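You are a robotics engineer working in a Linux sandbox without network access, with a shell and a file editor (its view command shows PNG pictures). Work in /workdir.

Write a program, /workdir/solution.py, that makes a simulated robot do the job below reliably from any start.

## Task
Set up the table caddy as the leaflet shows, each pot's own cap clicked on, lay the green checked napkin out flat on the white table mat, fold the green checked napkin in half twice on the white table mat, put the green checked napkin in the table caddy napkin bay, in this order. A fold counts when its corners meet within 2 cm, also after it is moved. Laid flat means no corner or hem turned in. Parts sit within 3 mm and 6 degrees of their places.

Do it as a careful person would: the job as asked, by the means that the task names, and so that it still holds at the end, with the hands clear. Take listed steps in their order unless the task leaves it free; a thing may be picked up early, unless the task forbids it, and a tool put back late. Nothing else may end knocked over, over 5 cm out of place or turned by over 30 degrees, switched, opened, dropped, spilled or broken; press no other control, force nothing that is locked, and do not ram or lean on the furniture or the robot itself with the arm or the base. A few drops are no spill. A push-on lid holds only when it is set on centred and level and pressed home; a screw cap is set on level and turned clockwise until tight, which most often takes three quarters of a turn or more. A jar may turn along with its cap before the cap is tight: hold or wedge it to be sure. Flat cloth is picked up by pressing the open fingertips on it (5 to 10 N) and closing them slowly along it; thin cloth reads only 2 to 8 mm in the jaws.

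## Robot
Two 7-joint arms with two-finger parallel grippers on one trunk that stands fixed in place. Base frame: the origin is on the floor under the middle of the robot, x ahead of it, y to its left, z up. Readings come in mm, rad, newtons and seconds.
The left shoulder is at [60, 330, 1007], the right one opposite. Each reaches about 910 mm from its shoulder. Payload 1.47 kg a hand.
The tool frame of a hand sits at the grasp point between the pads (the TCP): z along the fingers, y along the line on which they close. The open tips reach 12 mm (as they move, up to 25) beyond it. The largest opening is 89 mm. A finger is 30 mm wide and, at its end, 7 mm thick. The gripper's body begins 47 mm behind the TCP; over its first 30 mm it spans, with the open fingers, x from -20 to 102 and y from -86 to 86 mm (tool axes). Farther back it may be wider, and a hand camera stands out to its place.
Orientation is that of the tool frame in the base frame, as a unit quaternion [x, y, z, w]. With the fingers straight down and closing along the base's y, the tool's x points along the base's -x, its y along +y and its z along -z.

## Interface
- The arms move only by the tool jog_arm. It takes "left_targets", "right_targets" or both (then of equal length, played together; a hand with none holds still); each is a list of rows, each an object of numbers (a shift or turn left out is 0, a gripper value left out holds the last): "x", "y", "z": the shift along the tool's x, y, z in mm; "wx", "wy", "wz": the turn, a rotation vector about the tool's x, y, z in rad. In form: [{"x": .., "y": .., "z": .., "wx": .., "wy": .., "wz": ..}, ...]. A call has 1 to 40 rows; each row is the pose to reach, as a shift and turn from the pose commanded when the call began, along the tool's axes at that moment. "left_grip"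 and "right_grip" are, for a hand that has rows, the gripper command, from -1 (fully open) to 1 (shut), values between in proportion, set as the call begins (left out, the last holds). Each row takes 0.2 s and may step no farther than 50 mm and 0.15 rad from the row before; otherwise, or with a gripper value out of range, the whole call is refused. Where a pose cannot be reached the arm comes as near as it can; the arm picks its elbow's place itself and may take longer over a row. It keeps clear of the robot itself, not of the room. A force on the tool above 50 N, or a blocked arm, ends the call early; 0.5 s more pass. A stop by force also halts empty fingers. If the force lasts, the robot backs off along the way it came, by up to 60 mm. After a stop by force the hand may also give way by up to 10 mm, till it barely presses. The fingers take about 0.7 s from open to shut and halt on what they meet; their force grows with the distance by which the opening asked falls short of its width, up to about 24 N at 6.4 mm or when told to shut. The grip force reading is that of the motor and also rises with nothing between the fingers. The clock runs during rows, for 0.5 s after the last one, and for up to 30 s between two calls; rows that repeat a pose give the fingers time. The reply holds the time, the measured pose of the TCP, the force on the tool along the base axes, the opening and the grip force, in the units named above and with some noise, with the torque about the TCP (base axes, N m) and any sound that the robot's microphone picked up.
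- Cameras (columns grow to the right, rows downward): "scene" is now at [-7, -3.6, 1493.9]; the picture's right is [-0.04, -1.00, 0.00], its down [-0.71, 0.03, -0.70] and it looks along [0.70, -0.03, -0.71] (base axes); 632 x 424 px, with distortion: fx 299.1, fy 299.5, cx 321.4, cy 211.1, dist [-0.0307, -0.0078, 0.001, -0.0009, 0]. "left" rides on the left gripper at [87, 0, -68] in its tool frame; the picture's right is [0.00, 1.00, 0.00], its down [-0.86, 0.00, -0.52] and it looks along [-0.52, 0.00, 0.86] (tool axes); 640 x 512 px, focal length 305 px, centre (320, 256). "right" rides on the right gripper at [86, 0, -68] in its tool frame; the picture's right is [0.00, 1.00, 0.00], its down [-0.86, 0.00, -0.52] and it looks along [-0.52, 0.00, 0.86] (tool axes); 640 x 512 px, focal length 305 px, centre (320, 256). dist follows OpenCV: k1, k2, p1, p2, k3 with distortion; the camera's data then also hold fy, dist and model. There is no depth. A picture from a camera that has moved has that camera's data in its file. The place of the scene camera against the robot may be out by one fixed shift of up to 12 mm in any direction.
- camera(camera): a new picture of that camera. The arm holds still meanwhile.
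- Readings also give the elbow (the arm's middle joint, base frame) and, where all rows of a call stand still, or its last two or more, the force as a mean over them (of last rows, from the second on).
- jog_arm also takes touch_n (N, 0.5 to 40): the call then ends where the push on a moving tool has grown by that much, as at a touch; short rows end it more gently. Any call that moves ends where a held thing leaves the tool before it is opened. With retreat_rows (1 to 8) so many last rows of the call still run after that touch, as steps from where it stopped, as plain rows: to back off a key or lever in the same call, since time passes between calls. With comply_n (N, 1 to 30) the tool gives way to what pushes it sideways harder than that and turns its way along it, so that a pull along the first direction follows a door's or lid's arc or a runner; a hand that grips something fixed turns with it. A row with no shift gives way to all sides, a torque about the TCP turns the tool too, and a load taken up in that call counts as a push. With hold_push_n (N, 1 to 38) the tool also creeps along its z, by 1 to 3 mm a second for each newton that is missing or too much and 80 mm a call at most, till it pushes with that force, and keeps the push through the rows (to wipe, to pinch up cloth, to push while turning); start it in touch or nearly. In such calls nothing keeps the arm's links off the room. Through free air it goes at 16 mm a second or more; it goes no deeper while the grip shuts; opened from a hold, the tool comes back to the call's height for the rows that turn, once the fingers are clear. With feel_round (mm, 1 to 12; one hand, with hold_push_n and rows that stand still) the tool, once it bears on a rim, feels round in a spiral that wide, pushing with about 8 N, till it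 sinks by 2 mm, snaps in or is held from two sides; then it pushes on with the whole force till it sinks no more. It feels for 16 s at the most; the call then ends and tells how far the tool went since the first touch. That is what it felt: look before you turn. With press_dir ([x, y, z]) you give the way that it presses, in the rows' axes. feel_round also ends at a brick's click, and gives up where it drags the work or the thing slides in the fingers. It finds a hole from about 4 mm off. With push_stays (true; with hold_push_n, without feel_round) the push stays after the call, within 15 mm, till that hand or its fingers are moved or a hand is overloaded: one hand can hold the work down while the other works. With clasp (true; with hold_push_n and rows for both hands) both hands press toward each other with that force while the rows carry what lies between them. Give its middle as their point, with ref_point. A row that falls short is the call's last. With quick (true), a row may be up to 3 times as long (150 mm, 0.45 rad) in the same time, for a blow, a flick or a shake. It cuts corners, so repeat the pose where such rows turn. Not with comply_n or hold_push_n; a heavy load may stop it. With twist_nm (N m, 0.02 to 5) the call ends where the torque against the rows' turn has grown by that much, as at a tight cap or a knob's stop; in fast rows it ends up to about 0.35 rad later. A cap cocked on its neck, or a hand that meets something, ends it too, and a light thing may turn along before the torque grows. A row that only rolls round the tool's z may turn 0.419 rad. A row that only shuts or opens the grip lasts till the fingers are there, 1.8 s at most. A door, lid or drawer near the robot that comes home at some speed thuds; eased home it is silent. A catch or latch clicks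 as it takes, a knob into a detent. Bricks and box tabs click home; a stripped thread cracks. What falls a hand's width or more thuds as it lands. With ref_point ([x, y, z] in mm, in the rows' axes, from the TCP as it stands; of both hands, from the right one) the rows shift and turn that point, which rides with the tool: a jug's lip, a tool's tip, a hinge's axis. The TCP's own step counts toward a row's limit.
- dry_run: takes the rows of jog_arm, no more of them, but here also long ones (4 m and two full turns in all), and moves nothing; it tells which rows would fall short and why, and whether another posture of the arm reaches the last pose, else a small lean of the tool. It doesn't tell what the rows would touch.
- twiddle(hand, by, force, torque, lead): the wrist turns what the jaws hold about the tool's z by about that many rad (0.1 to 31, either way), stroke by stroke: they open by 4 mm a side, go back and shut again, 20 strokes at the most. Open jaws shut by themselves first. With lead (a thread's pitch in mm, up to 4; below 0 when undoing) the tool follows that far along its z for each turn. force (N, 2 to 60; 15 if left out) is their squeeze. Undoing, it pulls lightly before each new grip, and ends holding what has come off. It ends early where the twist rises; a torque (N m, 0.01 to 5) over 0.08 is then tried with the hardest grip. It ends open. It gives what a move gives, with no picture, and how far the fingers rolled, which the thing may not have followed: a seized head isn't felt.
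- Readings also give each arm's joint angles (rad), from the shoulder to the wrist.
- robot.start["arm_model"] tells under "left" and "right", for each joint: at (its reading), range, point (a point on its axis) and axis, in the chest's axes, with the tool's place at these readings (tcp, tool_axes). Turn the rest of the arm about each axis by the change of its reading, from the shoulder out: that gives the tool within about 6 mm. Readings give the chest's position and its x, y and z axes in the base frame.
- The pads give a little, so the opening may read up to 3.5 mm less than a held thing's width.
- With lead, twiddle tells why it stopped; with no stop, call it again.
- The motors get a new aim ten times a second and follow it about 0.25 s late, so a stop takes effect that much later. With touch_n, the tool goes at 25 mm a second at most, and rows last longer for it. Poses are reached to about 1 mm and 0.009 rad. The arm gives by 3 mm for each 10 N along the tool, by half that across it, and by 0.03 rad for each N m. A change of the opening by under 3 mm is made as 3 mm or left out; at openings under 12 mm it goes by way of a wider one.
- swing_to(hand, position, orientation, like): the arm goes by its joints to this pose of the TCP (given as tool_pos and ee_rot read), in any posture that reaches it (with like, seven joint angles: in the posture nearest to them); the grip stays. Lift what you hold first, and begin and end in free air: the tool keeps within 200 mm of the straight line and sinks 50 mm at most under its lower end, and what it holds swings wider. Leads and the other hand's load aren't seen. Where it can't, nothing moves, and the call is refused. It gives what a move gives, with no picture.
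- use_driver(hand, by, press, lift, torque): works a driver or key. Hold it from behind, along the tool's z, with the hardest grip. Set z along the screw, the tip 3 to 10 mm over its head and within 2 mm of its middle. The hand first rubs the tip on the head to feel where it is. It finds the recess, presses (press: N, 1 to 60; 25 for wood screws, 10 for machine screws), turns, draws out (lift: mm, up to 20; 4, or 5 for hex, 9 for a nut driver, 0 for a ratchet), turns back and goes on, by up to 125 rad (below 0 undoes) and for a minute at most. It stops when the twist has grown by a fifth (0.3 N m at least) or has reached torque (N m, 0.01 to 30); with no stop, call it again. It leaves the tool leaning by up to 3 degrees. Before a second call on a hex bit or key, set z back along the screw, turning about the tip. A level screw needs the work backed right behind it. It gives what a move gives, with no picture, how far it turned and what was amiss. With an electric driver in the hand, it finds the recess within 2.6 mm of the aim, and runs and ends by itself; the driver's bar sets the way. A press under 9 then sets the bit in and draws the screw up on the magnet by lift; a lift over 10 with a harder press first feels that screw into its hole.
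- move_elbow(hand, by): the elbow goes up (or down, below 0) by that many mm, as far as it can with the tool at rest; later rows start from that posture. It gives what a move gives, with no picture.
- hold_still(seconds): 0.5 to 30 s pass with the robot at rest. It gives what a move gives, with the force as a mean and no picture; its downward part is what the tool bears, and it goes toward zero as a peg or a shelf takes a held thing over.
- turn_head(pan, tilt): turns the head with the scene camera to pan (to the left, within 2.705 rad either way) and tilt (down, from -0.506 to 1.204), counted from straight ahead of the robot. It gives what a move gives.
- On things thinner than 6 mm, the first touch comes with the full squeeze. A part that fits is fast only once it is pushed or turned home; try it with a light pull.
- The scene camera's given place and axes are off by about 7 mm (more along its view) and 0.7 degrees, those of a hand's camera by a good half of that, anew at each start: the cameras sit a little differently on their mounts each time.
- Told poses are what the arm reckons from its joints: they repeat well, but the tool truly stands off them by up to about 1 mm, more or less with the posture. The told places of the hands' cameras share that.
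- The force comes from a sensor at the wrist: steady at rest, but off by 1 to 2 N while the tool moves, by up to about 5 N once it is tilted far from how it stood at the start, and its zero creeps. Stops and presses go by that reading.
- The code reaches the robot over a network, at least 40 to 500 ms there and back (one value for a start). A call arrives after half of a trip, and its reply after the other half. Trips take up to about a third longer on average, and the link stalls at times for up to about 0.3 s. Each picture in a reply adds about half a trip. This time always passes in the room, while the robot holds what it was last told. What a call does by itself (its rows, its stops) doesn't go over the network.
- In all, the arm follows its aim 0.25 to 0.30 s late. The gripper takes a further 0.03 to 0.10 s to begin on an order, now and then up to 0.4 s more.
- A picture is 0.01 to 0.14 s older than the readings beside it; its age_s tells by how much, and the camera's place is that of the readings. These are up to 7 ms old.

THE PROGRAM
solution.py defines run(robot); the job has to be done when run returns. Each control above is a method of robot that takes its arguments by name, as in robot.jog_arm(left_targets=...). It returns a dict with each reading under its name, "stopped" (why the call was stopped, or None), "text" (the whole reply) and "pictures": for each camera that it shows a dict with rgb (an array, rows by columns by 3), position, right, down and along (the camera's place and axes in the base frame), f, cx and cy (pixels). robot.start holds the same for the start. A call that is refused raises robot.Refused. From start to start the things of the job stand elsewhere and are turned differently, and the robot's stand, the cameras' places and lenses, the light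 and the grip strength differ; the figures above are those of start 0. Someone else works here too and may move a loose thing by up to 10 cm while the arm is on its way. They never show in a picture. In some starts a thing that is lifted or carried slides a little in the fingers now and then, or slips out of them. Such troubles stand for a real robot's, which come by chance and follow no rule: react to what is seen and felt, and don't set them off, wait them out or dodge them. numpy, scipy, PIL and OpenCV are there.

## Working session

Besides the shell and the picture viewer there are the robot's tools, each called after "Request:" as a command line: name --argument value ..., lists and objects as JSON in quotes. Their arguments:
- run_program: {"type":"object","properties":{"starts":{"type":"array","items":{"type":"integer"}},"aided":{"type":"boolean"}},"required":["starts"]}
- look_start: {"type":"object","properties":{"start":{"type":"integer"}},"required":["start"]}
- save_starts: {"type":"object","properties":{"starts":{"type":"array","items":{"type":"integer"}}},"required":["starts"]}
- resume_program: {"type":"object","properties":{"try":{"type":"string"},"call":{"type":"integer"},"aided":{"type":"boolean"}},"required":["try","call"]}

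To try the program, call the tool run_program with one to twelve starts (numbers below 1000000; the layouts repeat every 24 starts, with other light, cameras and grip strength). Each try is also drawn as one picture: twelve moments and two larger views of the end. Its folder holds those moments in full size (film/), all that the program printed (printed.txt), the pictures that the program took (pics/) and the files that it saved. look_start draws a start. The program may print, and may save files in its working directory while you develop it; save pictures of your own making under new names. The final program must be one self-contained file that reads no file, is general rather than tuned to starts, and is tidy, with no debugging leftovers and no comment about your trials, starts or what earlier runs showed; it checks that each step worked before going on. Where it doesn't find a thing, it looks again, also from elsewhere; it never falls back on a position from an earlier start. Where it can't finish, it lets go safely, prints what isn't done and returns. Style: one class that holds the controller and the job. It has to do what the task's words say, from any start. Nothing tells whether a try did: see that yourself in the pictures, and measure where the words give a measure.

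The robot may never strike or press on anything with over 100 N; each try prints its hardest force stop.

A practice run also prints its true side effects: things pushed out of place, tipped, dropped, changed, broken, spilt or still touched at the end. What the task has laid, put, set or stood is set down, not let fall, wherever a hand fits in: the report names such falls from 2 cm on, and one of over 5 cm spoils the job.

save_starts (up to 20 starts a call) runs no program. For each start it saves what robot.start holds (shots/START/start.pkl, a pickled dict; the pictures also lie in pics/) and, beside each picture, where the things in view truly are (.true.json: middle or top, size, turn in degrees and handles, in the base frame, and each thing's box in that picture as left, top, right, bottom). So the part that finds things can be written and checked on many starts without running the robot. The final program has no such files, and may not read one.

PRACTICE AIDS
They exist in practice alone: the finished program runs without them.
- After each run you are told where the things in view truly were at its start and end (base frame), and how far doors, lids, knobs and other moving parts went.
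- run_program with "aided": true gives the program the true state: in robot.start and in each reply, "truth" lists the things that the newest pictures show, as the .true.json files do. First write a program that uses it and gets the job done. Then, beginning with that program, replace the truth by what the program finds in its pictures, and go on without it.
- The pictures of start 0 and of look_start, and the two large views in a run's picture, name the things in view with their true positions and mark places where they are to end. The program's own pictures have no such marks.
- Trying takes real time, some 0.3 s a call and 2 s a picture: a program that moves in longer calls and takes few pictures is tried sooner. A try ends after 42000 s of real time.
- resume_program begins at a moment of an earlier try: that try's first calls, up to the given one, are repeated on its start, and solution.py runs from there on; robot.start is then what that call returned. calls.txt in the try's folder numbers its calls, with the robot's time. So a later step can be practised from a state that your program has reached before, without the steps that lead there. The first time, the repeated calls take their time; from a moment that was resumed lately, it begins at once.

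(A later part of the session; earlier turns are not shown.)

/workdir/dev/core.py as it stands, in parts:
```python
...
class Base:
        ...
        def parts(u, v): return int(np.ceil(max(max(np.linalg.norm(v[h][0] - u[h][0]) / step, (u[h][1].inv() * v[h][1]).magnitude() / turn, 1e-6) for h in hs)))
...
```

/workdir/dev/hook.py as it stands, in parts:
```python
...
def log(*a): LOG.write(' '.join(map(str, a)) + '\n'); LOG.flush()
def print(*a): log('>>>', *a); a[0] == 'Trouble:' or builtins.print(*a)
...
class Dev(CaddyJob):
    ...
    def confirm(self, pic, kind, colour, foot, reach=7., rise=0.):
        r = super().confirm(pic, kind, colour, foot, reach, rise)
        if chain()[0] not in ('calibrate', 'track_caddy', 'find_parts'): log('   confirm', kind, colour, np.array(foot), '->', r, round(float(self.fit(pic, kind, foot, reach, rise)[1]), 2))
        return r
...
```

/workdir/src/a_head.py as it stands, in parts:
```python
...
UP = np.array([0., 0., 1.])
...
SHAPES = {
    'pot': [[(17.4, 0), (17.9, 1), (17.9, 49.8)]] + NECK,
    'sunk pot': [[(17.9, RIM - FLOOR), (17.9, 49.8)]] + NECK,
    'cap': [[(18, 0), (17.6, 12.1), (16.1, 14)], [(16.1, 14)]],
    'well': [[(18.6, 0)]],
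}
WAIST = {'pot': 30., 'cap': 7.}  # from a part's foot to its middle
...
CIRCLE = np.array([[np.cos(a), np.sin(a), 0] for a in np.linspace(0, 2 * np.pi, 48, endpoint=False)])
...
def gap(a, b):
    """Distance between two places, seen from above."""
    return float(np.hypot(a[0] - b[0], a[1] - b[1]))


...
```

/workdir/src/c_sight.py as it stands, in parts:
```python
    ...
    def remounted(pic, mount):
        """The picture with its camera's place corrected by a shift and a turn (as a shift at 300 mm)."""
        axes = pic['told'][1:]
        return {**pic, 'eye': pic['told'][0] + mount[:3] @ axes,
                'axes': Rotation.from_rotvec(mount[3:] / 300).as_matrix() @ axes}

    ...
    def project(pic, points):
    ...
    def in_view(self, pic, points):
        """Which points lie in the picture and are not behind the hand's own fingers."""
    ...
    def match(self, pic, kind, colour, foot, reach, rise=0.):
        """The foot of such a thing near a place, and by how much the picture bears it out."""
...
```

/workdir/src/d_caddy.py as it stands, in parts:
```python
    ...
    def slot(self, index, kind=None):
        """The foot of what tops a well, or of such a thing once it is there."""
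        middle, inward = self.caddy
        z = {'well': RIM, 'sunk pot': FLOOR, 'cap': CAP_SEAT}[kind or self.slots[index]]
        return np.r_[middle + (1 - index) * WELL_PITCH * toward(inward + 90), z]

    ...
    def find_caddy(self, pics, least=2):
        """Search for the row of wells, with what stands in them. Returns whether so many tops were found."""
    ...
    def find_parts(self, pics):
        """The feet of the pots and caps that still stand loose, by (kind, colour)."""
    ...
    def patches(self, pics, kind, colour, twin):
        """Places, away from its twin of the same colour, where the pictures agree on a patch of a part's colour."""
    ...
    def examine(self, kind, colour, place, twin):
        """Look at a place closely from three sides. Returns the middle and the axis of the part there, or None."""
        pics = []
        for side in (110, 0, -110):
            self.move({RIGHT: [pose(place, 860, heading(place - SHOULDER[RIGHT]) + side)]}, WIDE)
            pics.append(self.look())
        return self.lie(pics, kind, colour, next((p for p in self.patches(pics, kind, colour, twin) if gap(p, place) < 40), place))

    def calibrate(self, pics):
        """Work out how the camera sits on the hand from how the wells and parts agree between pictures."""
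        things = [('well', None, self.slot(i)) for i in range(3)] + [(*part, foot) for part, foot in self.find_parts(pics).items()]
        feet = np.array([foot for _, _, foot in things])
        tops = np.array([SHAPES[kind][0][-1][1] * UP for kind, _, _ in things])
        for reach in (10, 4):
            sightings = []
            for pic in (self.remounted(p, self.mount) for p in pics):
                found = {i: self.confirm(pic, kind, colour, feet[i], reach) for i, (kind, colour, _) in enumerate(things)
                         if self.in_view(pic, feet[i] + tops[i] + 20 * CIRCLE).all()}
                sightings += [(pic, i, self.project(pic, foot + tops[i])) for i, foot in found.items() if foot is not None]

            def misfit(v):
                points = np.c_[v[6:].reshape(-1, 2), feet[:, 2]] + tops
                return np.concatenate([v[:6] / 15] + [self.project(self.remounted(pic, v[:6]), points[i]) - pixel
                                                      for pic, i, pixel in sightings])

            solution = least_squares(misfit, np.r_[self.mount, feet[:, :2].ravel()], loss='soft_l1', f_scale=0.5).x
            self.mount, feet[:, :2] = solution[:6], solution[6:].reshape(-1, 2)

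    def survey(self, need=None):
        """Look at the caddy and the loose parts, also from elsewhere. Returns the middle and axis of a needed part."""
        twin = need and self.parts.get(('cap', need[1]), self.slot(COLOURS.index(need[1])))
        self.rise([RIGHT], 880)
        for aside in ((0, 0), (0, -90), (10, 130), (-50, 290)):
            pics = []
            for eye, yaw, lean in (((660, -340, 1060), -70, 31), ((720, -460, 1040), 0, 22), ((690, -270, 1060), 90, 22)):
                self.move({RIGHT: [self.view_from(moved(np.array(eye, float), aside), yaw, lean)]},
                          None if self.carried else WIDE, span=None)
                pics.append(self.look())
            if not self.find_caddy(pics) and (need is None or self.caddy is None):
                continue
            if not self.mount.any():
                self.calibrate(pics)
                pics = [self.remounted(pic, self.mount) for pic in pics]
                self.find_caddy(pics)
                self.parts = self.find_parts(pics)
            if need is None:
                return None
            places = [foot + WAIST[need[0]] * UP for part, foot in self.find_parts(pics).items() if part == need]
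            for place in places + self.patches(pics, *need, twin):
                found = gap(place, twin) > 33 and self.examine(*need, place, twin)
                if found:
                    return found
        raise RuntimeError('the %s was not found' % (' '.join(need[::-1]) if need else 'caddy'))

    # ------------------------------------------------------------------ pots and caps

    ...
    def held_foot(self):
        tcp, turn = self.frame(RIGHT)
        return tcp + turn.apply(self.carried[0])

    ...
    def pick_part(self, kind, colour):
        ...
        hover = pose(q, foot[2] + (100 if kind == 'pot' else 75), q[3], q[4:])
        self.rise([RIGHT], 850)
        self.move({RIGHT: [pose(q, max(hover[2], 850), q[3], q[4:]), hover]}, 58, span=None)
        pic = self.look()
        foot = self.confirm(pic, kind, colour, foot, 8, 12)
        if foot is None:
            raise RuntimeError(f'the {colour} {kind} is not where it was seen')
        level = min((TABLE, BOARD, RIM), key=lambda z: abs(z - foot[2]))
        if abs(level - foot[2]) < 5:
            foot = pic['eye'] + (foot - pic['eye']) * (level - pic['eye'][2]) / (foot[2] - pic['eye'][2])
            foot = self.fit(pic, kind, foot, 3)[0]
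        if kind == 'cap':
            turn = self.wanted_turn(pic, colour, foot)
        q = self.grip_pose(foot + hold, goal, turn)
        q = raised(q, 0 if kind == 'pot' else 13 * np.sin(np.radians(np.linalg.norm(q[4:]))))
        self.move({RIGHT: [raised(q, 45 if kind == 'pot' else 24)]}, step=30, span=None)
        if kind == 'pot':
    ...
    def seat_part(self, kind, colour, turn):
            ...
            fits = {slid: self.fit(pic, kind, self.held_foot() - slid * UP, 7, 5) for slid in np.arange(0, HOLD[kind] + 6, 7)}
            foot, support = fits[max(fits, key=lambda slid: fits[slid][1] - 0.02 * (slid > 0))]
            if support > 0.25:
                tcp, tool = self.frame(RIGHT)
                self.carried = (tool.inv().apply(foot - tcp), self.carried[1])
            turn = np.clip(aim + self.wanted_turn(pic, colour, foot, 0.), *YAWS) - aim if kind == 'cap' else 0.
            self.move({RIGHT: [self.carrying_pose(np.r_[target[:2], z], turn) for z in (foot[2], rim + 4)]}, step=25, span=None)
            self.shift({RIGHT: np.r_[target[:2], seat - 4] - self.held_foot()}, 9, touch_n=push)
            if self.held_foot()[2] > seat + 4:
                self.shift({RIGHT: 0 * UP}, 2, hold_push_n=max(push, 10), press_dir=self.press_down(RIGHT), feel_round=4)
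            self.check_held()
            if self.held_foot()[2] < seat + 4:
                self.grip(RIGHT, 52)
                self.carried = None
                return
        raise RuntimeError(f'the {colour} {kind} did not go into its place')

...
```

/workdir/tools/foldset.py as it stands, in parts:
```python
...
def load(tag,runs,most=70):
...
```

```bash
cd /workdir; python3 - <<'E'
p='src/d_caddy.py'; s=open(p).read()
a=s.index('    def calibrate('); b=s.index('    def survey(')
s=s[:a]+'''    def calibrate(self, pics):
        """Work out how the camera sits on the hand from how the wells and parts agree between pictures."""
        for reach in (22, 10, 4):
            things = [('well', None, self.slot(i)) for i in range(3)] + [(*part, foot) for part, foot in self.parts.items()]
            feet = np.array([foot for _, _, foot in things])
            tops = np.array([SHAPES[kind][0][-1][1] * UP for kind, _, _ in things])
            sightings = []
            for pic in pics:
                found = {i: self.confirm(pic, kind, colour, foot, reach) for i, (kind, colour, foot) in enumerate(things)
                         if self.in_view(pic, foot + tops[i] + 20 * CIRCLE).all()}
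                sightings += [(pic, i, self.project(pic, foot + tops[i])) for i, foot in found.items() if foot is not None]

            def misfit(v):
                points = np.c_[v[6:].reshape(-1, 2), feet[:, 2]] + tops
                return np.concatenate([v[:6] / 15] + [self.project(self.remounted(pic, v[:6]), points[i]) - pixel
                                                      for pic, i, pixel in sightings])

            self.mount = least_squares(misfit, np.r_[self.mount, feet[:, :2].ravel()], loss='soft_l1', f_scale=0.5).x[:6]
            pics = [self.remounted(pic, self.mount) for pic in pics]
            self.find_caddy(pics)
            self.parts = self.find_parts(pics)

'''+s[b:]
old=s[s.index("            if not self.find_caddy(pics) and (need is None"):s.index("            if need is None:\n                return None")]
s=s.replace(old,'''            seen = self.find_caddy(pics) or any(self.find_caddy([pic], 3) for pic in pics)
            if need is None and seen:
                return None if self.mount.any() else self.calibrate(pics)
''').replace('''            if need is None:
                return None
''','''            if need is None:
                continue
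''')
s=s.replace("""                    return found
        raise RuntimeError('the %s was""","""                    return found
        if need:
            self.parts.pop(('cap', need[1]), None)
        raise RuntimeError('the %s was""")
s=s.replace("if abs(level - foot[2]) < 5:","if abs(level - foot[2]) <= 7:")
s=s.replace("if self.held_foot()[2] > seat + 4:","if self.held_foot()[2] > (rim + seat) / 2:").replace("if self.held_foot()[2] < seat + 4:","if self.held_foot()[2] < (rim + seat) / 2:")
open(p,'w').write(s)
E
sed -n '/def survey/,/was not found/p' src/d_caddy.py; time python3 tools/surveyset.py 0
```

```text
    def survey(self, need=None):
        """Look at the caddy and the loose parts, also from elsewhere. Returns the middle and axis of a needed part."""
        twin = need and self.parts.get(('cap', need[1]), self.slot(COLOURS.index(need[1])))
        self.rise([RIGHT], 880)
        for aside in ((0, 0), (0, -90), (10, 130), (-50, 290)):
            pics = []
            for eye, yaw, lean in (((660, -340, 1060), -70, 31), ((720, -460, 1040), 0, 22), ((690, -270, 1060), 90, 22)):
                self.move({RIGHT: [self.view_from(moved(np.array(eye, float), aside), yaw, lean)]},
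                          None if self.carried else WIDE, span=None)
                pics.append(self.look())
            seen = self.find_caddy(pics) or any(self.find_caddy([pic], 3) for pic in pics)
            if need is None and seen:
                return None if self.mount.any() else self.calibrate(pics)
            if need is None:
                continue
            places = [foot + WAIST[need[0]] * UP for part, foot in self.find_parts(pics).items() if part == need]
            for place in places + self.patches(pics, *need, twin):
                found = gap(place, twin) > 33 and self.examine(*need, place, twin)
                if found:
                    return found
        if need:
            self.parts.pop(('cap', need[1]), None)
        raise RuntimeError('the %s was not found' % (' '.join(need[::-1]) if need else 'caddy'))
81 not found []
bad []
median [1.7 1.3] mount sd [2.5 2.3 5.7 1.4 1.4 1.6] max [ 7.2  6.  16.9  4.   3.5  4.3]
real	7m17.884s
user	12m12.380s
sys	1m11.592s
```

```bash
cd /workdir; python3 - <<'E'
p='src/d_caddy.py'; s=open(p).read()
a=s.index("            if need is None and seen:"); b=s.index("        if need:\n            self.parts.pop")
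s=s[:a]+'''            if need:
                places = [foot + WAIST[need[0]] * UP for part, foot in self.find_parts(pics).items() if part == need]
                for place in places + self.patches(pics, *need, twin):
                    found = gap(place, twin) > 33 and self.examine(*need, place, twin)
                    if found:
                        return found
            elif seen:
                if not self.mount.any():
                    self.calibrate(pics)
                return None
'''+s[b:]
open(p,'w').write(s)
E
(python3 tools/surveyset.py 1.3 > /tmp/noise.txt 2>&1 &)
cat > tools/stripsh.py <<'E'
import sys,glob,re,ast,numpy as np
np.set_printoptions(precision=0,suppress=True,linewidth=200)
rows=[]
for r in sys.argv[1:]:
  for d in sorted(glob.glob(f'/workdir/runs/{int(r):03d}_*')):
    K={}
    for l in open(d+'/log.txt'):
        m=re.match(r'\s+napkin (flat|fold1|turned|edge2|fold2) (\[\[.*\]\])',l)
        if m:
            if m[1]=='flat': K={}
            K[m[1]]=np.array(ast.literal_eval(m[2]))[:,:2]
            if m[1]=='fold2' and len(K)==5:
                k=K['edge2']; o=np.argsort(k[:,0]); near,far=sorted(o[:2]),sorted(o[2:])[::-1]
                if near!=[0,1]: break
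                v=[]
                for st in ('fold1','turned','edge2'):
                    k=K[st]; a=k[far].mean(0)-k[near].mean(0); a/=np.linalg.norm(a); M=np.array([a,[-a[1],a[0]]])
                    v+=[np.r_[M@(k[1]-k[0]),M@(k[2]-k[3])]]
                f=K['fold2']; D=np.linalg.norm(f[:,None]-f[None],axis=2).max()
                rows.append(np.r_[v[0],v[1]-v[0],v[2]-v[1],f[1]-f[0],f[2]-f[3],f[:2].mean(0)-f[2:].mean(0),D])
                if np.abs(rows[-1][4:12]).max()>6: print(r,d.split('start')[-1],v[0],'turn',v[1]-v[0],'hang',v[2]-v[1],'f2',rows[-1][12:])
                break
R=np.array(rows); R=R[R[:,-1]<30]; np.set_printoptions(precision=1)
for n,c in (('fold1 top-bottom near(x,y) far(x,y)',slice(0,4)),('turn',slice(4,8)),('hang',slice(8,12)),('fold2 c1-c0 c2-c3 top-bot D',slice(12,19))): print(n,R[:,c].mean(0),R[:,c].std(0))
print(len(R))
E
python3 tools/stripsh.py 33 34 35 36 37 38 40
```

```text
37 105 [ 3. -2.  4.  2.] turn [ 6. -7.  5.  1.] hang [-4.  3.  0.  0.] f2 [-12.   6.   9.   3. -42.  16.  56.]
37 112 [-7. -4. -2. -1.] turn [-6. 14. -3. -1.] hang [-1. -3. -0.  0.] f2 [16.  7. -5. -3.  2.  0. 17.]
38 117 [ 4. -4. -0.  3.] turn [-0.  2.  1. -1.] hang [-7. -0. -1. -0.] f2 [-2.  4.  1.  1.  0.  6.  9.]
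38 128 [ 0. -3.  2.  0.] turn [-4.  8. -2. -0.] hang [-1. -2. -0. -1.] f2 [ 9.  2.  0. -2. -0. -1.  9.]
40 143 [ -1. -11.   5.  -2.] turn [-9. 14. -2. -1.] hang [ 2. -3. -1. -1.] f2 [12.  3.  2. -4.  5. -4. 13.]
40 147 [-1. -5. -1. -2.] turn [-9. 17. -3.  1.] hang [ 1. -2. -1. -1.] f2 [18. 12. -5. -2.  2. -3. 22.]
fold1 top-bottom near(x,y) far(x,y) [-2.5 -3.2 -0.2 -1.9] [2.7 2.5 2.8 2.7]
turn [-1.8  2.2 -0.1 -0.4] [2.3 4.1 1.1 0.7]
hang [-0.7 -0.2 -0.3  0. ] [2.  1.2 0.5 0.6]
fold2 c1-c0 c2-c3 top-bot D [ 8.2  0.2 -0.9 -2.4  3.5  2.  12.8] [5.2 4.2 2.7 2.5 4.5 4.3 4.5]
38
```

```bash
cd /workdir; python3 tools/multi.py 40_143_147_145 3 1.3 490,900,-110,280 'fold1^' 'turned^'; grep -B7 -A1 'look p.*_turned' runs/040_start147/log.txt | cut -c1-200; grep 'napkin fold1' runs/040_start147/log.txt;  grep -B7 -A1 'look p.*_turned' runs/040_start145/log.txt | cut -c1-200
```

```text
#190 t=447 shift<press_on l[658,229,742,91,0,0] w=0.0 Fz=1.7 e=264
#191 t=449 shift<press_on r[663,-38,748,91,0,25] w=0.0 Fz=0.6 e=-298
#192 t=450 shift<press_on l[658,229,742,91,0,0] w=0.0 Fz=5.5 e=264 r[664,-37,748,91,0,25] w=0.0 Fz=6.5 e=-298
#193 t=456 move<drag l[833,54,750,0,35,0] w=0.0 Fz=7.0 e=218 r[564,53,743,0,0,25] w=0.0 Fz=4.5 e=-226
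#194 t=459 shift<rise l[832,54,819,0,35,0] w=0.0 Fz=0.4 e=223 r[562,54,821,0,0,25] w=0.0 Fz=-0.1 e=-238
#195 t=462 swing<park l[681,388,900,0,0,0] w=0.0 Fz=0.8 e=349
#196 t=464 move<look_down r[657,20,1007,45,22,22] w=88.8 Fz=-0.3 e=-267
   look p37_turned after #197
   napkin turned [[532.0, -25.0, 741.0], [522.0, -13.0, 746.0], [854.0, -28.0, 741.0], [858.0, -27.0, 741.0]] 0.51 762.0
   napkin fold1 [[735.0, -67.0, 741.0], [740.0, -68.0, 747.0], [740.0, 264.0, 741.0], [738.0, 265.0, 741.0]] 0.49 760.0
#159 t=316 shift<press_on l[653,224,742,90,0,0] w=0.0 Fz=0.5 e=262
#160 t=318 shift<press_on r[656,-45,747,90,0,24] w=0.0 Fz=1.0 e=-304
#161 t=319 shift<press_on l[655,223,741,90,0,0] w=0.0 Fz=7.2 e=261 r[656,-45,747,90,0,25] w=0.0 Fz=4.7 e=-304
#162 t=325 move<drag l[832,49,750,0,35,0] w=0.0 Fz=6.4 e=215 r[564,49,743,0,0,25] w=0.0 Fz=3.2 e=-231
#163 t=327 shift<rise l[830,49,816,0,35,0] w=0.0 Fz=-0.4 e=220 r[563,49,823,0,0,25] w=0.0 Fz=-0.1 e=-243
#164 t=329 swing<park l[680,390,900,0,0,0] w=0.0 Fz=0.3 e=350
#165 t=331 move<look_down r[656,15,1008,45,22,22] w=88.8 Fz=0.3 e=-271
   look p29_turned after #166
   napkin turned [[537.0, -31.0, 741.0], [536.0, -34.0, 743.0], [869.0, -39.0, 742.0], [869.0, -37.0, 741.0]] 0.51 751.0
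```

View /workdir/view/a.png

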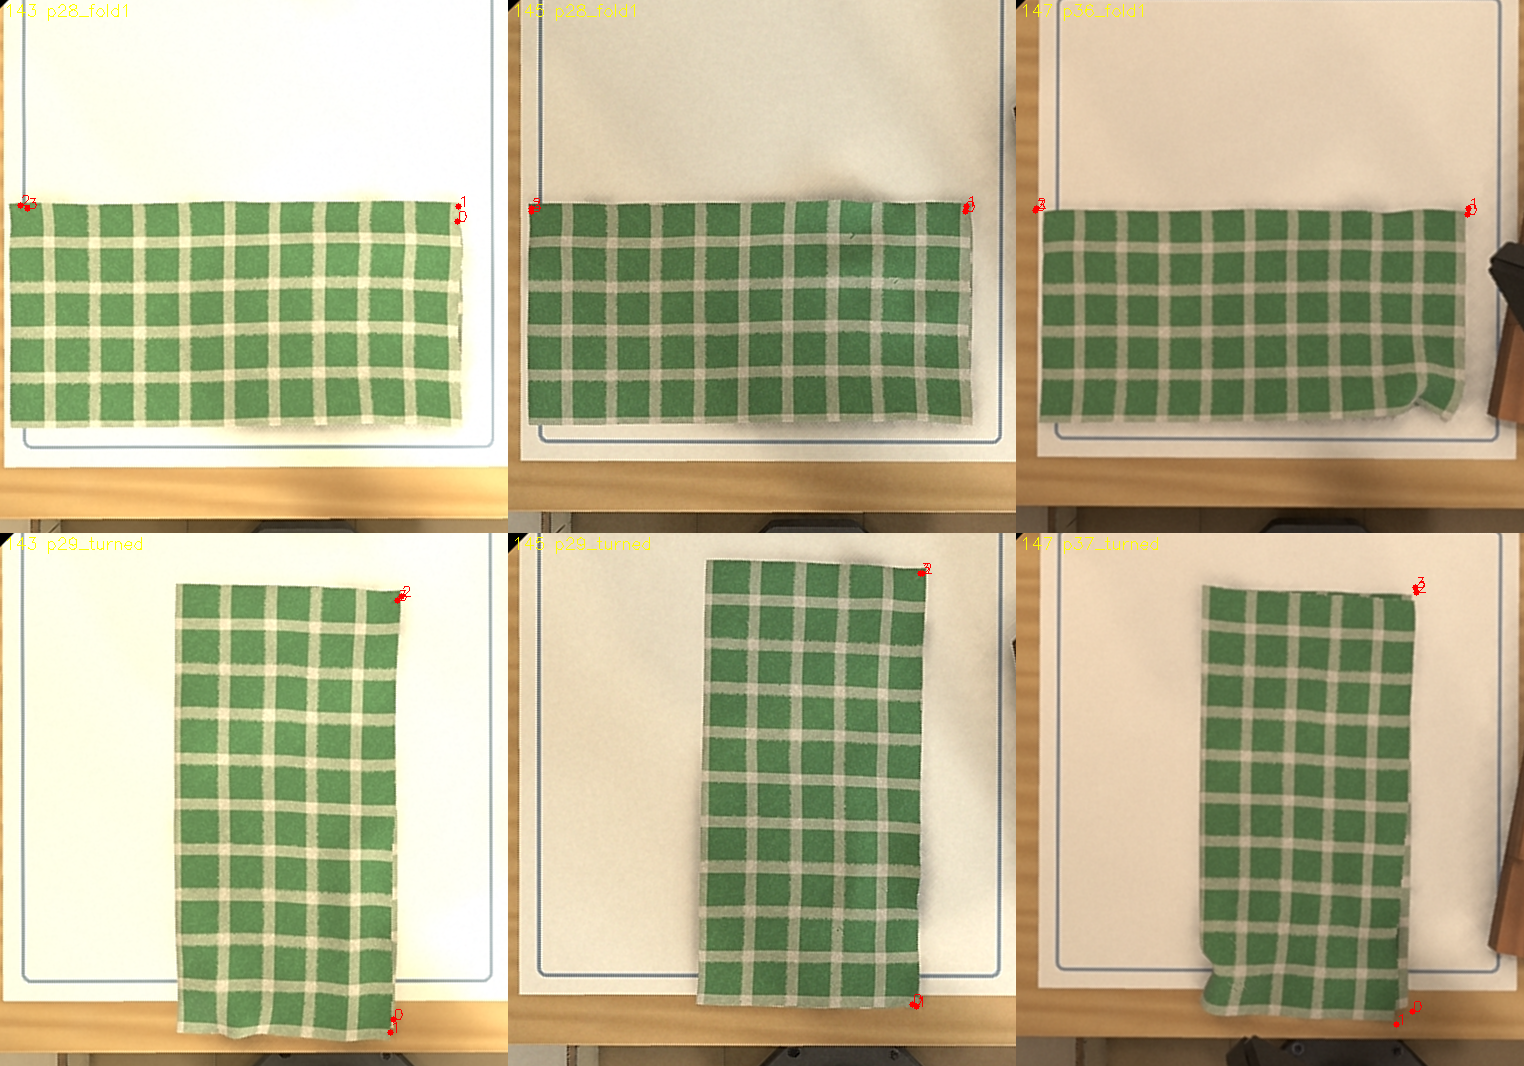

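```bash
cd /workdir; python3 tools/multi.py 40_144 5 0.72 480,950,-140,430 24 25 26 27 28 29 30 31 32 33 34 35 36 37 38; sed -n '/^#10[0-9] /,/^#12[0-4] /p' runs/040_start144/log.txt | cut -c1-150 | head -30; python3 - <<'E'
import numpy as np
np.set_printoptions(precision=1,suppress=True,linewidth=200)
R=np.load('/tmp/lays.npy'); keep=~(((R[:,0]==142)&(R[:,2]>5))|((R[:,0]==143)&(R[:,2]>4)))
R=R[keep]; base={s:np.median(R[R[:,0]==s,8]) for s in np.unique(R[:,0])}
for ro in (0,-1,1):
  for ya in (0,-1,1):
    for ti in (0,-1,1):
      r=R[(R[:,4]==ro)&(R[:,5]==ya)&(R[:,6]==ti)]
      if len(r): d=np.sort([x[8]-base[x[0]] for x in r]); print('roll',ro,'yaw',ya,'tilt',ti,d.round().astype(int))
E
```

```text
#100 t=178 swing<park r[600,-331,960,0,-3,0] w=88.7 Fz=-0.5 e=-332
#101 t=180 move<hover l[824,321,761,-2,17,0] w=43.6 Fz=0.3 e=329
#102 t=182 shift<press_on l[823,321,745,-2,17,-1] w=43.6 Fz=0.0 e=329
#103 t=183 shift<press_on l[824,320,744,-2,17,-1] w=44.5 Fz=5.3 e=329
#104 t=184 shift<pinch l[825,320,746,-2,17,-1] w=2.3 Fz=7.1 e=329
#105 t=186 shift<pinch l[823,320,762,-2,17,-1] w=2.3 Fz=-0.4 e=329
#106 t=187 move<take_tip l[783,299,902,-2,13,0] w=2.3 Fz=-0.2 e=321
#107 t=193 move<trail l[659,377,770,60,0,0] w=2.3 Fz=-0.3 e=327
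#108 t=196 move<look_down r[642,82,1007,45,22,22] w=88.7 Fz=-0.4 e=-260
   look p24_kite after #109
   napkin kite [[641.0, 193.0, 749.0], [635.0, -12.0, 746.0], [663.0, 202.0, 752.0], [661.0, 381.0, 763.0]] 0.45 794.0
   KITE 381
#110 t=199 move<hover r[700,62,760,39,11,9] w=49.7 Fz=-0.5 e=-202
#111 t=201 shift<press_on r[700,62,744,39,11,9] w=50.0 Fz=0.1 e=-201
#112 t=202 shift<press_on r[700,64,743,39,11,9] w=50.4 Fz=5.8 e=-201
#113 t=208 shift<pinch r[701,64,746,39,11,9] w=5.9 Fz=8.2 e=-200
#114 t=209 shift<pinch r[699,62,764,39,11,8] w=0.0 Fz=-0.4 e=-202 ! stopped in row 2 (right hand): the held thing left the tool; the commanded pose is
>>> Trouble: the napkin is not in the fingers
#115 t=211 shift<grip r[699,62,762,39,11,8] w=58.0 Fz=-0.3 e=-202
#116 t=213 shift<rise r[699,61,882,39,11,9] w=58.0 Fz=0.2 e=-209
#117 t=214 swing<park r[600,-330,960,0,-3,0] w=58.0 Fz=-0.3 e=-329
#118 t=217 move<take_two_corners l[659,232,1120,65,11,-2] w=2.3 Fz=-0.3 e=299
#119 t=222 move<trail l[660,379,770,85,1,0] w=2.3 Fz=-0.4 e=324
#120 t=225 move<look_down r[642,82,1006,45,22,22] w=88.7 Fz=-0.7 e=-257
roll 0 yaw 0 tilt 0 [-8 -7 -4  0  0  0  0  0  1  1]
roll -1 yaw -1 tilt -1 [-6  0  0  4  4  5  5  6]
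roll -1 yaw -1 tilt 1 [-6 -1 -1  1  1  2  2 13]
roll -1 yaw 1 tilt -1 [-5 -4 -3 -1  0  0  1  3  6]
roll -1 yaw 1 tilt 1 [-7 -2 -2  0  1  2  4  7 28 57]
roll 1 yaw -1 tilt -1 [-7 -4 -1  0  0  0  2  3  3  4]
roll 1 yaw -1 tilt 1 [-2 -1  0  0  0  2  3  3  5  6]
roll 1 yaw 1 tilt -1 [-12  -7  -4  -1  -1   0   0   1   5]
roll 1 yaw 1 tilt 1 [-9 -5 -4 -1 -1  0  0  4  5]
```

View /workdir/view/a.png

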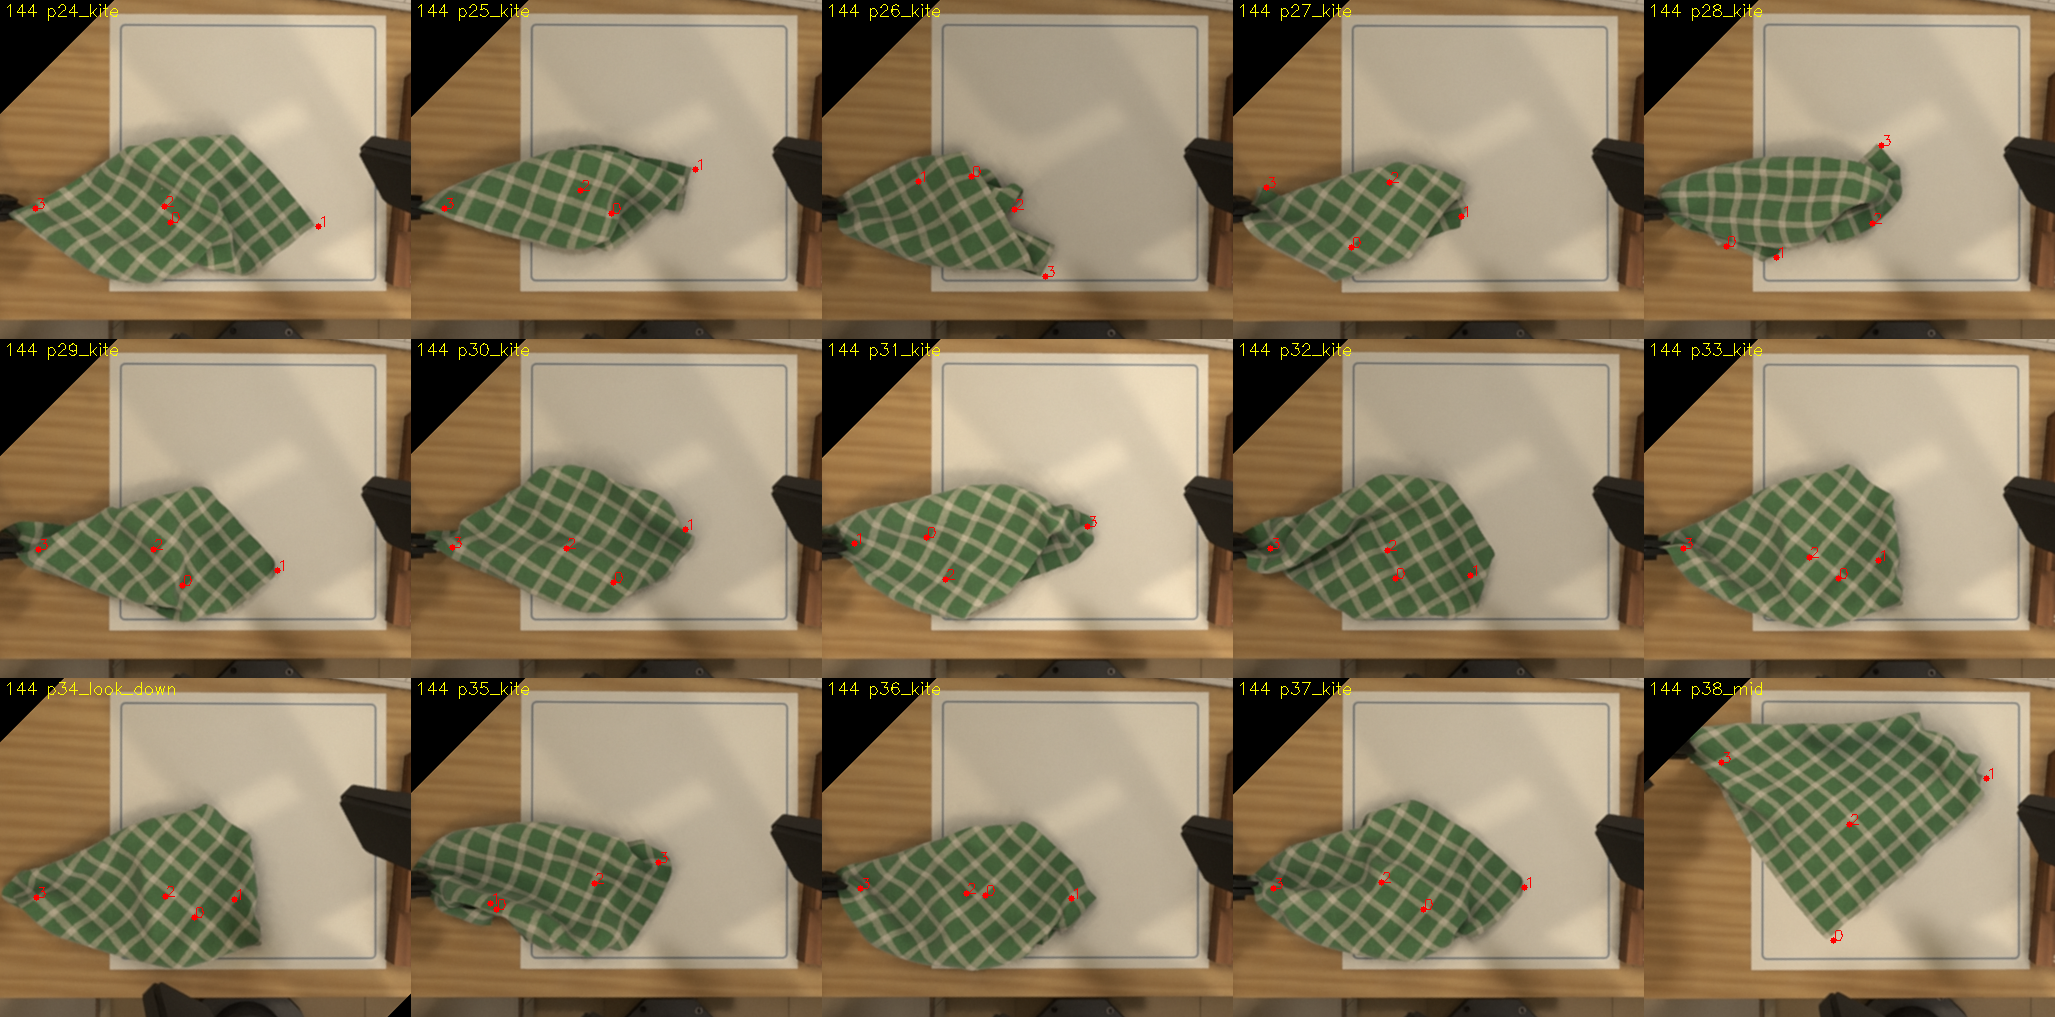

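```bash
cd /workdir; python3 tools/multi.py 40_144 3 1.35 490,950,-130,290 39 40 41; grep -A1 -E 'napkin (laid|flat|fold1)' runs/040_start144/log.txt | cut -c1-170; for r in 35 36 37 38; do python3 tools/story.py $r | grep -oE '\[[A-Z0-9]+ #[0-9]+ ?[a-z_]*\]' | sed 's/#[0-9]* *//'; done | sort | uniq -c | sort -rn | head -20; cat src/e_cloth_sight.py | sed -n '/def corners/,$p'; cat /tmp/noise.txt
```

```text
   napkin laid [[505.0, -73.0, 687.0], [764.0, -50.0, 750.0], [754.0, 271.0, 741.0], [505.0, 236.0, 673.0]] 0.81 750.0
#277 t=607 move<hover l[729,247,767,14,46,12] w=0.0 Fz=-1.1 e=159 r[742,-24,767,14,46,12] w=0.0 Fz=-0.2 e=-166
--
   napkin flat [[557.0, -80.0, 741.0], [878.0, -68.0, 750.0], [883.0, 252.0, 741.0], [553.0, 237.0, 741.0]] 0.99 752.0
   CORNERS [[[548, 249], [551, -80]], [[882, 253], [888, -80]]]
--
   napkin fold1 [[735.0, -74.0, 741.0], [732.0, -59.0, 751.0], [733.0, 265.0, 741.0], [726.0, 245.0, 747.0]] 0.48 759.0
   CORNERS [[[570, 270], [583, -70]], [[733, 271], [741, -70]]]
     21 [EMPTY pinch]
     21 [EMPTY grip]
     16 [SLIP carry]
     16 [REACH ]
     14 [SHAPE ]
     14 [LOST ]
      8 [MEET ]
      8 [FORCED look_down]
      6 [NEIGH ]
      4 [SLIP trail]
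      3 [NO2ND ]
      1 [NOOPEN ]
      1 [EMPTY carry_cloth]
    def corners(self, pic, outline):
        """A four-cornered outline's near and far corners, each left and right, and how far each is cut off."""
        box = cv2.boxPoints(cv2.minAreaRect(outline.astype(np.float32))).astype(float)
        box = box[np.argsort([heading(corner - box.mean(0)) for corner in box])]
        lines, merits = [], []
        for a, b in zip(box, np.roll(box, -1, axis=0)):
            length, along = gap(a, b), unit(b - a)
            outward = np.array([along[1], -along[0]])
            s, d = (outline - a) @ along, (outline - a) @ outward
            steps = np.arange(22, length - 21, 3.)
            depth = median_filter([d[np.abs(s - step) < 2.5].max() for step in steps], 7) + CELL / 2
            merits.append(self.stripe_merit(pic, a + steps[:, None] * along + depth[:, None] * outward, outward))
            for end in (steps < 80, steps > length - 80):
                slope, offset = np.polyfit(steps[end], depth[end], 1)
                normal = unit(outward - slope * along)
                lines.append((*normal, normal @ (a + offset * outward)))
        striped = np.array(merits) > np.maximum(np.roll(merits, 2), 0)    # never two opposite sides
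        pairs = np.roll(np.c_[lines, STRIPE * striped.repeat(2)], 1, axis=0).reshape(4, 2, 4)
        green, whole = (np.linalg.solve(pairs[..., :2], pairs[..., 2:3] + k * pairs[..., 3:])[..., 0] for k in (0, 1))
        cut = np.linalg.norm(green[:, None] - outline, axis=2).min(1)
        return whole[[[3, 0], [2, 1]],], cut[[[3, 0], [2, 1]],]

    @staticmethod
    def is_rectangle(outline):
        short, long = sorted(cv2.minAreaRect(outline.astype(np.float32))[1])
        return short > 0.7 * HALF and cv2.contourArea(outline.astype(np.float32)) > 0.7 * short * long

    def inspect(self, place, width, length, slack=40, cut=40):
        """Find the corners of the napkin, which has to lie there as such a rectangle. Returns the picture and outline."""
        pic, outline = self.see_napkin(place)
        if self.is_rectangle(outline):
            self.napkin, cuts = self.corners(pic, outline)
            widths, lengths = (np.linalg.norm(np.diff(self.napkin, axis=axis), axis=2) for axis in (1, 0))
            if max(np.abs(widths - width).max(), np.abs(lengths - length).max()) < slack and cuts.max() < cut:
                return pic, outline
        raise RuntimeError('the napkin does not lie as it should')

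    def whole_rim(self, pic, outline, z):
        """The rim round a green outline and the pale stripes outside it, which differ from the ground mainly in hue."""
        plan, shown = self.plan_view(pic, pic['log'], z)
        green = cv2.fillPoly(np.zeros(shown.shape, np.uint8), [np.rint((outline - GRID[0, 0]) / CELL).astype(np.int32)[:, ::-1]], 1)
        beyond, cloth = cv2.distanceTransform(1 - green, cv2.DIST_L2, 3) * CELL, plan[green > 0]
        ground = np.median(plan[shown & (beyond > 14) & (beyond < 22)], axis=0)
        stripe = np.median(cloth[cloth[:, 0] > np.percentile(cloth[:, 0], 70)], axis=0) - ground
        hue = stripe - 0.9 * stripe.mean()
        whole = green | (((plan - ground) @ hue > 0.55 * stripe @ hue) & (beyond < 14))
        whole = cv2.morphologyEx(cv2.morphologyEx(whole, cv2.MORPH_CLOSE, np.ones((5, 5))), cv2.MORPH_OPEN, np.ones((3, 3)))
        rim = max(cv2.findContours(whole, cv2.RETR_EXTERNAL, cv2.CHAIN_APPROX_NONE)[0], key=cv2.contourArea)
        return GRID[rim[:, 0, 1], rim[:, 0, 0]].astype(np.float32)

    def evenness(self, pic, middle, angle, z):
        """How well the check repeats over the folded napkin's top where it does so worst; 1 at best."""
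        steps = np.arange(-72., 73)
        points = middle + steps[:, None, None] * toward(angle) + steps[:, None] * toward(angle + 90)
        top = self.sample(pic['log'][..., 0], self.project(pic, np.dstack([points, np.full(points.shape[:2], z)])))
        top = cv2.GaussianBlur(top, (0, 0), 1.5) - cv2.GaussianBlur(top, (0, 0), CHECK / 2)
        return min(cv2.matchTemplate(rows[i + CHECK - 3:i + 2 * CHECK + 3], rows[i:i + CHECK, 3:-3], cv2.TM_CCOEFF_NORMED).max()
                   for rows in (top, top.T) for i in range(0, len(steps) - 2 * CHECK - 3, 13))

    def folded_well(self, pic, outline, z):
        """Whether the twice folded napkin lies as one square, with no layer standing out or turned back."""
        rim = self.whole_rim(pic, outline, z)
        middle, size, angle = box = cv2.minAreaRect(rim)
        cuts = np.linalg.norm(cv2.boxPoints(box)[:, None] - rim, axis=2).min(1)
        return HALF - 10 < min(size) and max(size) < HALF + 25 and cuts.max() < 22 and self.evenness(pic, middle, angle, z) > 0.68
```

View /workdir/view/a.png

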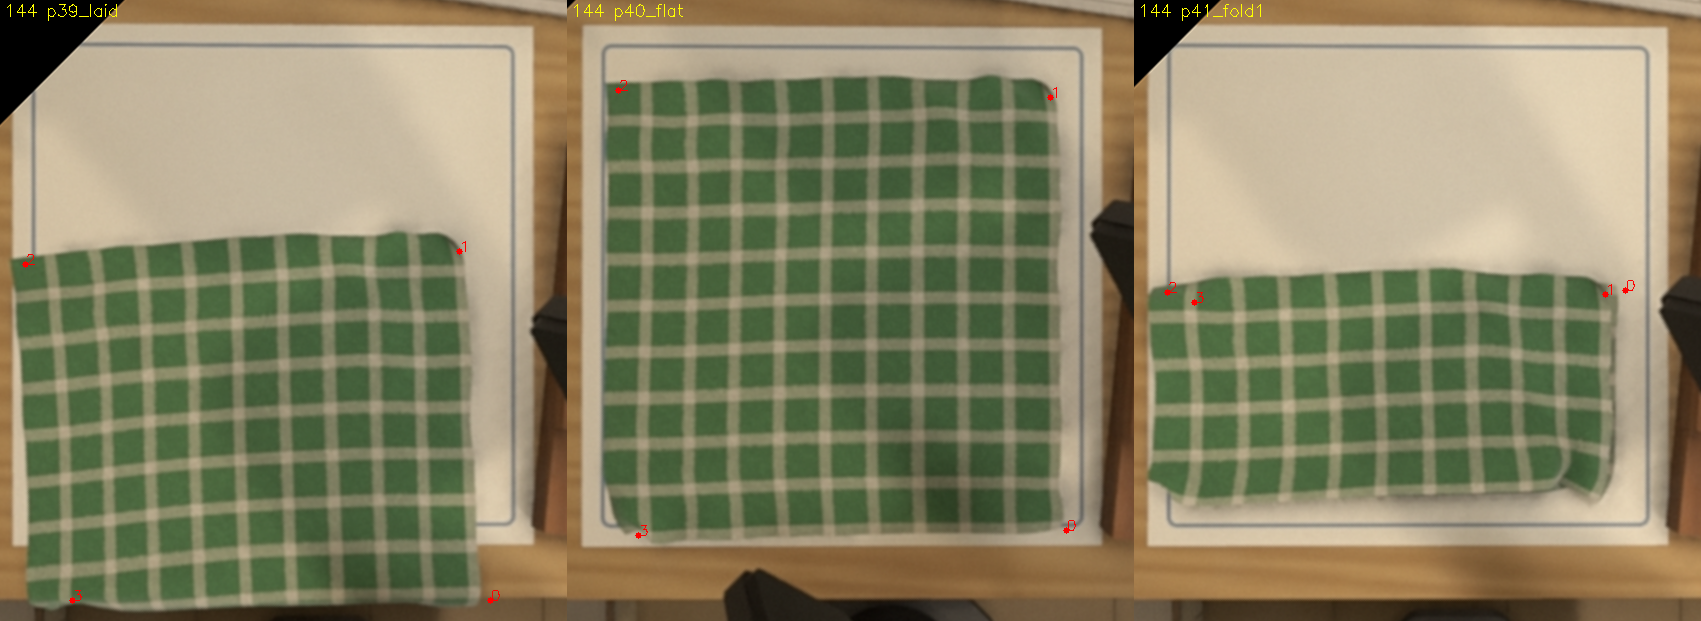

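```bash
cd /workdir; cat > /tmp/t3.py <<'E'
import sys,glob,re,ast,numpy as np
np.set_printoptions(precision=1,suppress=True,linewidth=200)
rows=[]
for r in (31,32,33,34,35,36,37,38,40):
  for d in sorted(glob.glob(f'/workdir/runs/{int(r):03d}_*')):
    K={}; L=open(d+'/log.txt').read().split('\n')
    for n,l in enumerate(L):
        m=re.match(r'\s+napkin (fold1|turned) (\[\[.*\]\]) (\S+) (\S+)',l)
        if m:
            K[m[1]]=np.array(ast.literal_eval(m[2]))
            if m[1]=='fold1': top=float(m[4])
            if m[1]=='turned' and 'fold1' in K:
                k=K['turned']; o=np.argsort(k[:,0]); near,far=sorted(o[:2]),sorted(o[2:])
                v=[]
                hi=lambda p,k:p if k[p[0],2]<=k[p[1],2] else p[::-1]
                near,far=hi(near,K['fold1']),hi(far,K['fold1'])
                for st in ('fold1','turned'):
                    k=K[st][:,:2]; a=k[far].mean(0)-k[near].mean(0); a/=np.linalg.norm(a); M=np.array([a,[-a[1],a[0]]])
                    v+=[M@(k[near[1]]-k[near[0]])]
                p=[x for x in L[n-9:n] if 'press_on l' in x and ' r[' in x]; q=[x for x in L[n-9:n] if 'move<drag' in x]
                if not p or not q: break
                g=lambda x:(lambda m:[*map(float,m[1].split(',')[:3]),float(m[2])])(re.search(r' r\[(.*?)\] w=\S+ Fz=(\S+)',x))
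                p,q=g(p[-1]),g(q[-1]); c=K['fold1'][near[0]]
                rows.append([r,int(d.split('start')[-1]),*(v[1]-v[0]),*v[0],top,K['fold1'][near[1],2],p[2],p[3],q[2],q[3],p[0]-c[0],p[1]-c[1],p[1],q[1]-p[1]]); break
R=np.array(rows); R=R[np.argsort(-R[:,3])]
print('run start shearx sheary f1x f1y top zc1 z0 F0 z1 F1 dx dy y0 travel'); print(R[:10]); print(len(R),'median of rest',np.median(R[10:],0))
print('corr',np.array([np.corrcoef(R[:,3],R[:,i])[0,1] for i in range(4,16)])*10)
E
python3 /tmp/t3.py; cat /tmp/noise.txt
```

```text
run start shearx sheary f1x f1y top zc1 z0 F0 z1 F1 dx dy y0 travel
[[ 40.  147.   -9.3  16.7  -1.   -5.  760.  747.  748.    6.5 743.    4.5 -71.   30.  -37.   90. ]
 [ 40.  143.   -9.2  13.8  -0.8 -11.  754.  743.  749.    6.7 745.    4.6 -64.   33.  -39.   88. ]
 [ 37.  112.   -6.2  13.8  -7.   -4.  757.  747.  748.    5.6 744.    5.6 -71.   27.  -30.   91. ]
 [ 32.   83.   -5.1   9.    0.1  -8.  753.  741.  748.    5.6 744.    4.6 -70.   29.  -44.   90. ]
 [ 38.  128.   -4.1   8.    0.   -3.  753.  748.  749.    6.4 744.    4.5 -74.   32.  -41.   89. ]
 [ 38.  121.   -4.1   5.9  -4.   -3.  752.  743.  748.    6.7 744.    3.7 -73.   31.  -41.   90. ]
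 [ 37.  109.   -2.9   5.    0.9  -4.  754.  741.  748.    6.2 744.    4.4 -77.   30.  -36.   85. ]
 [ 31.   65.   -2.1   3.1  -5.   -7.  753.  741.  748.    6.8 744.    3.2 -77.   30.  -25.   87. ]
 [ 36.   97.   -2.    3.1  -4.   -4.  751.  743.  748.    5.  743.    3.8 -78.   28.  -39.   90. ]
 [ 36.  100.   -3.    3.   -1.   -0.  754.  744.  748.    5.6 744.    5.  -82.   33.  -39.   89. ]]
62 median of rest [ 37.  105.5  -1.    0.5  -3.   -3.  751.  744.  748.    5.8 744.    4.4 -76.   30.  -38.5  88. ]
corr [-0.  -3.7  4.1  0.2  0.6  1.8  0.7  1.2  4.4  0.5  0.1  0.7]
```

```bash
cd /workdir; cat > /tmp/t4.py <<'E'
import glob,re,collections
C=collections.Counter()
for r in (36,37,38,40):
  for d in sorted(glob.glob(f'/workdir/runs/{int(r):03d}_*')):
    last=''; L=open(d+'/log.txt').read().split('\n')
    for n,l in enumerate(L):
        m=re.match(r'\s+look p\d+_(\S+)',l)
        if m: last=m[1]
        if 'rise<pinch' in l or 'shift<rise' in l and 'shift<pinch' in L[n-1]: C[last,'retry']+=1
        if 'shift<pinch' in l and 'Trouble' in L[n+1]: C[last,'lost' if 'left the tool' in l else 'empty']+=1
        if 'move<hover' in l and any('shift<pinch' in x for x in L[n+1:n+4]): C[last,'all']+=1
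print(sorted(C.items()))
E
python3 /tmp/t4.py; cat /tmp/noise.txt
```

```text
[(('flat', 'all'), 68), (('flat', 'empty'), 3), (('kite', 'all'), 205), (('kite', 'empty'), 3), (('kite', 'lost'), 2), (('kite', 'retry'), 2), (('look_down', 'all'), 166), (('look_down', 'empty'), 4), (('look_down', 'lost'), 8), (('mid', 'all'), 83), (('mid', 'empty'), 2), (('mid', 'retry'), 2)]
```

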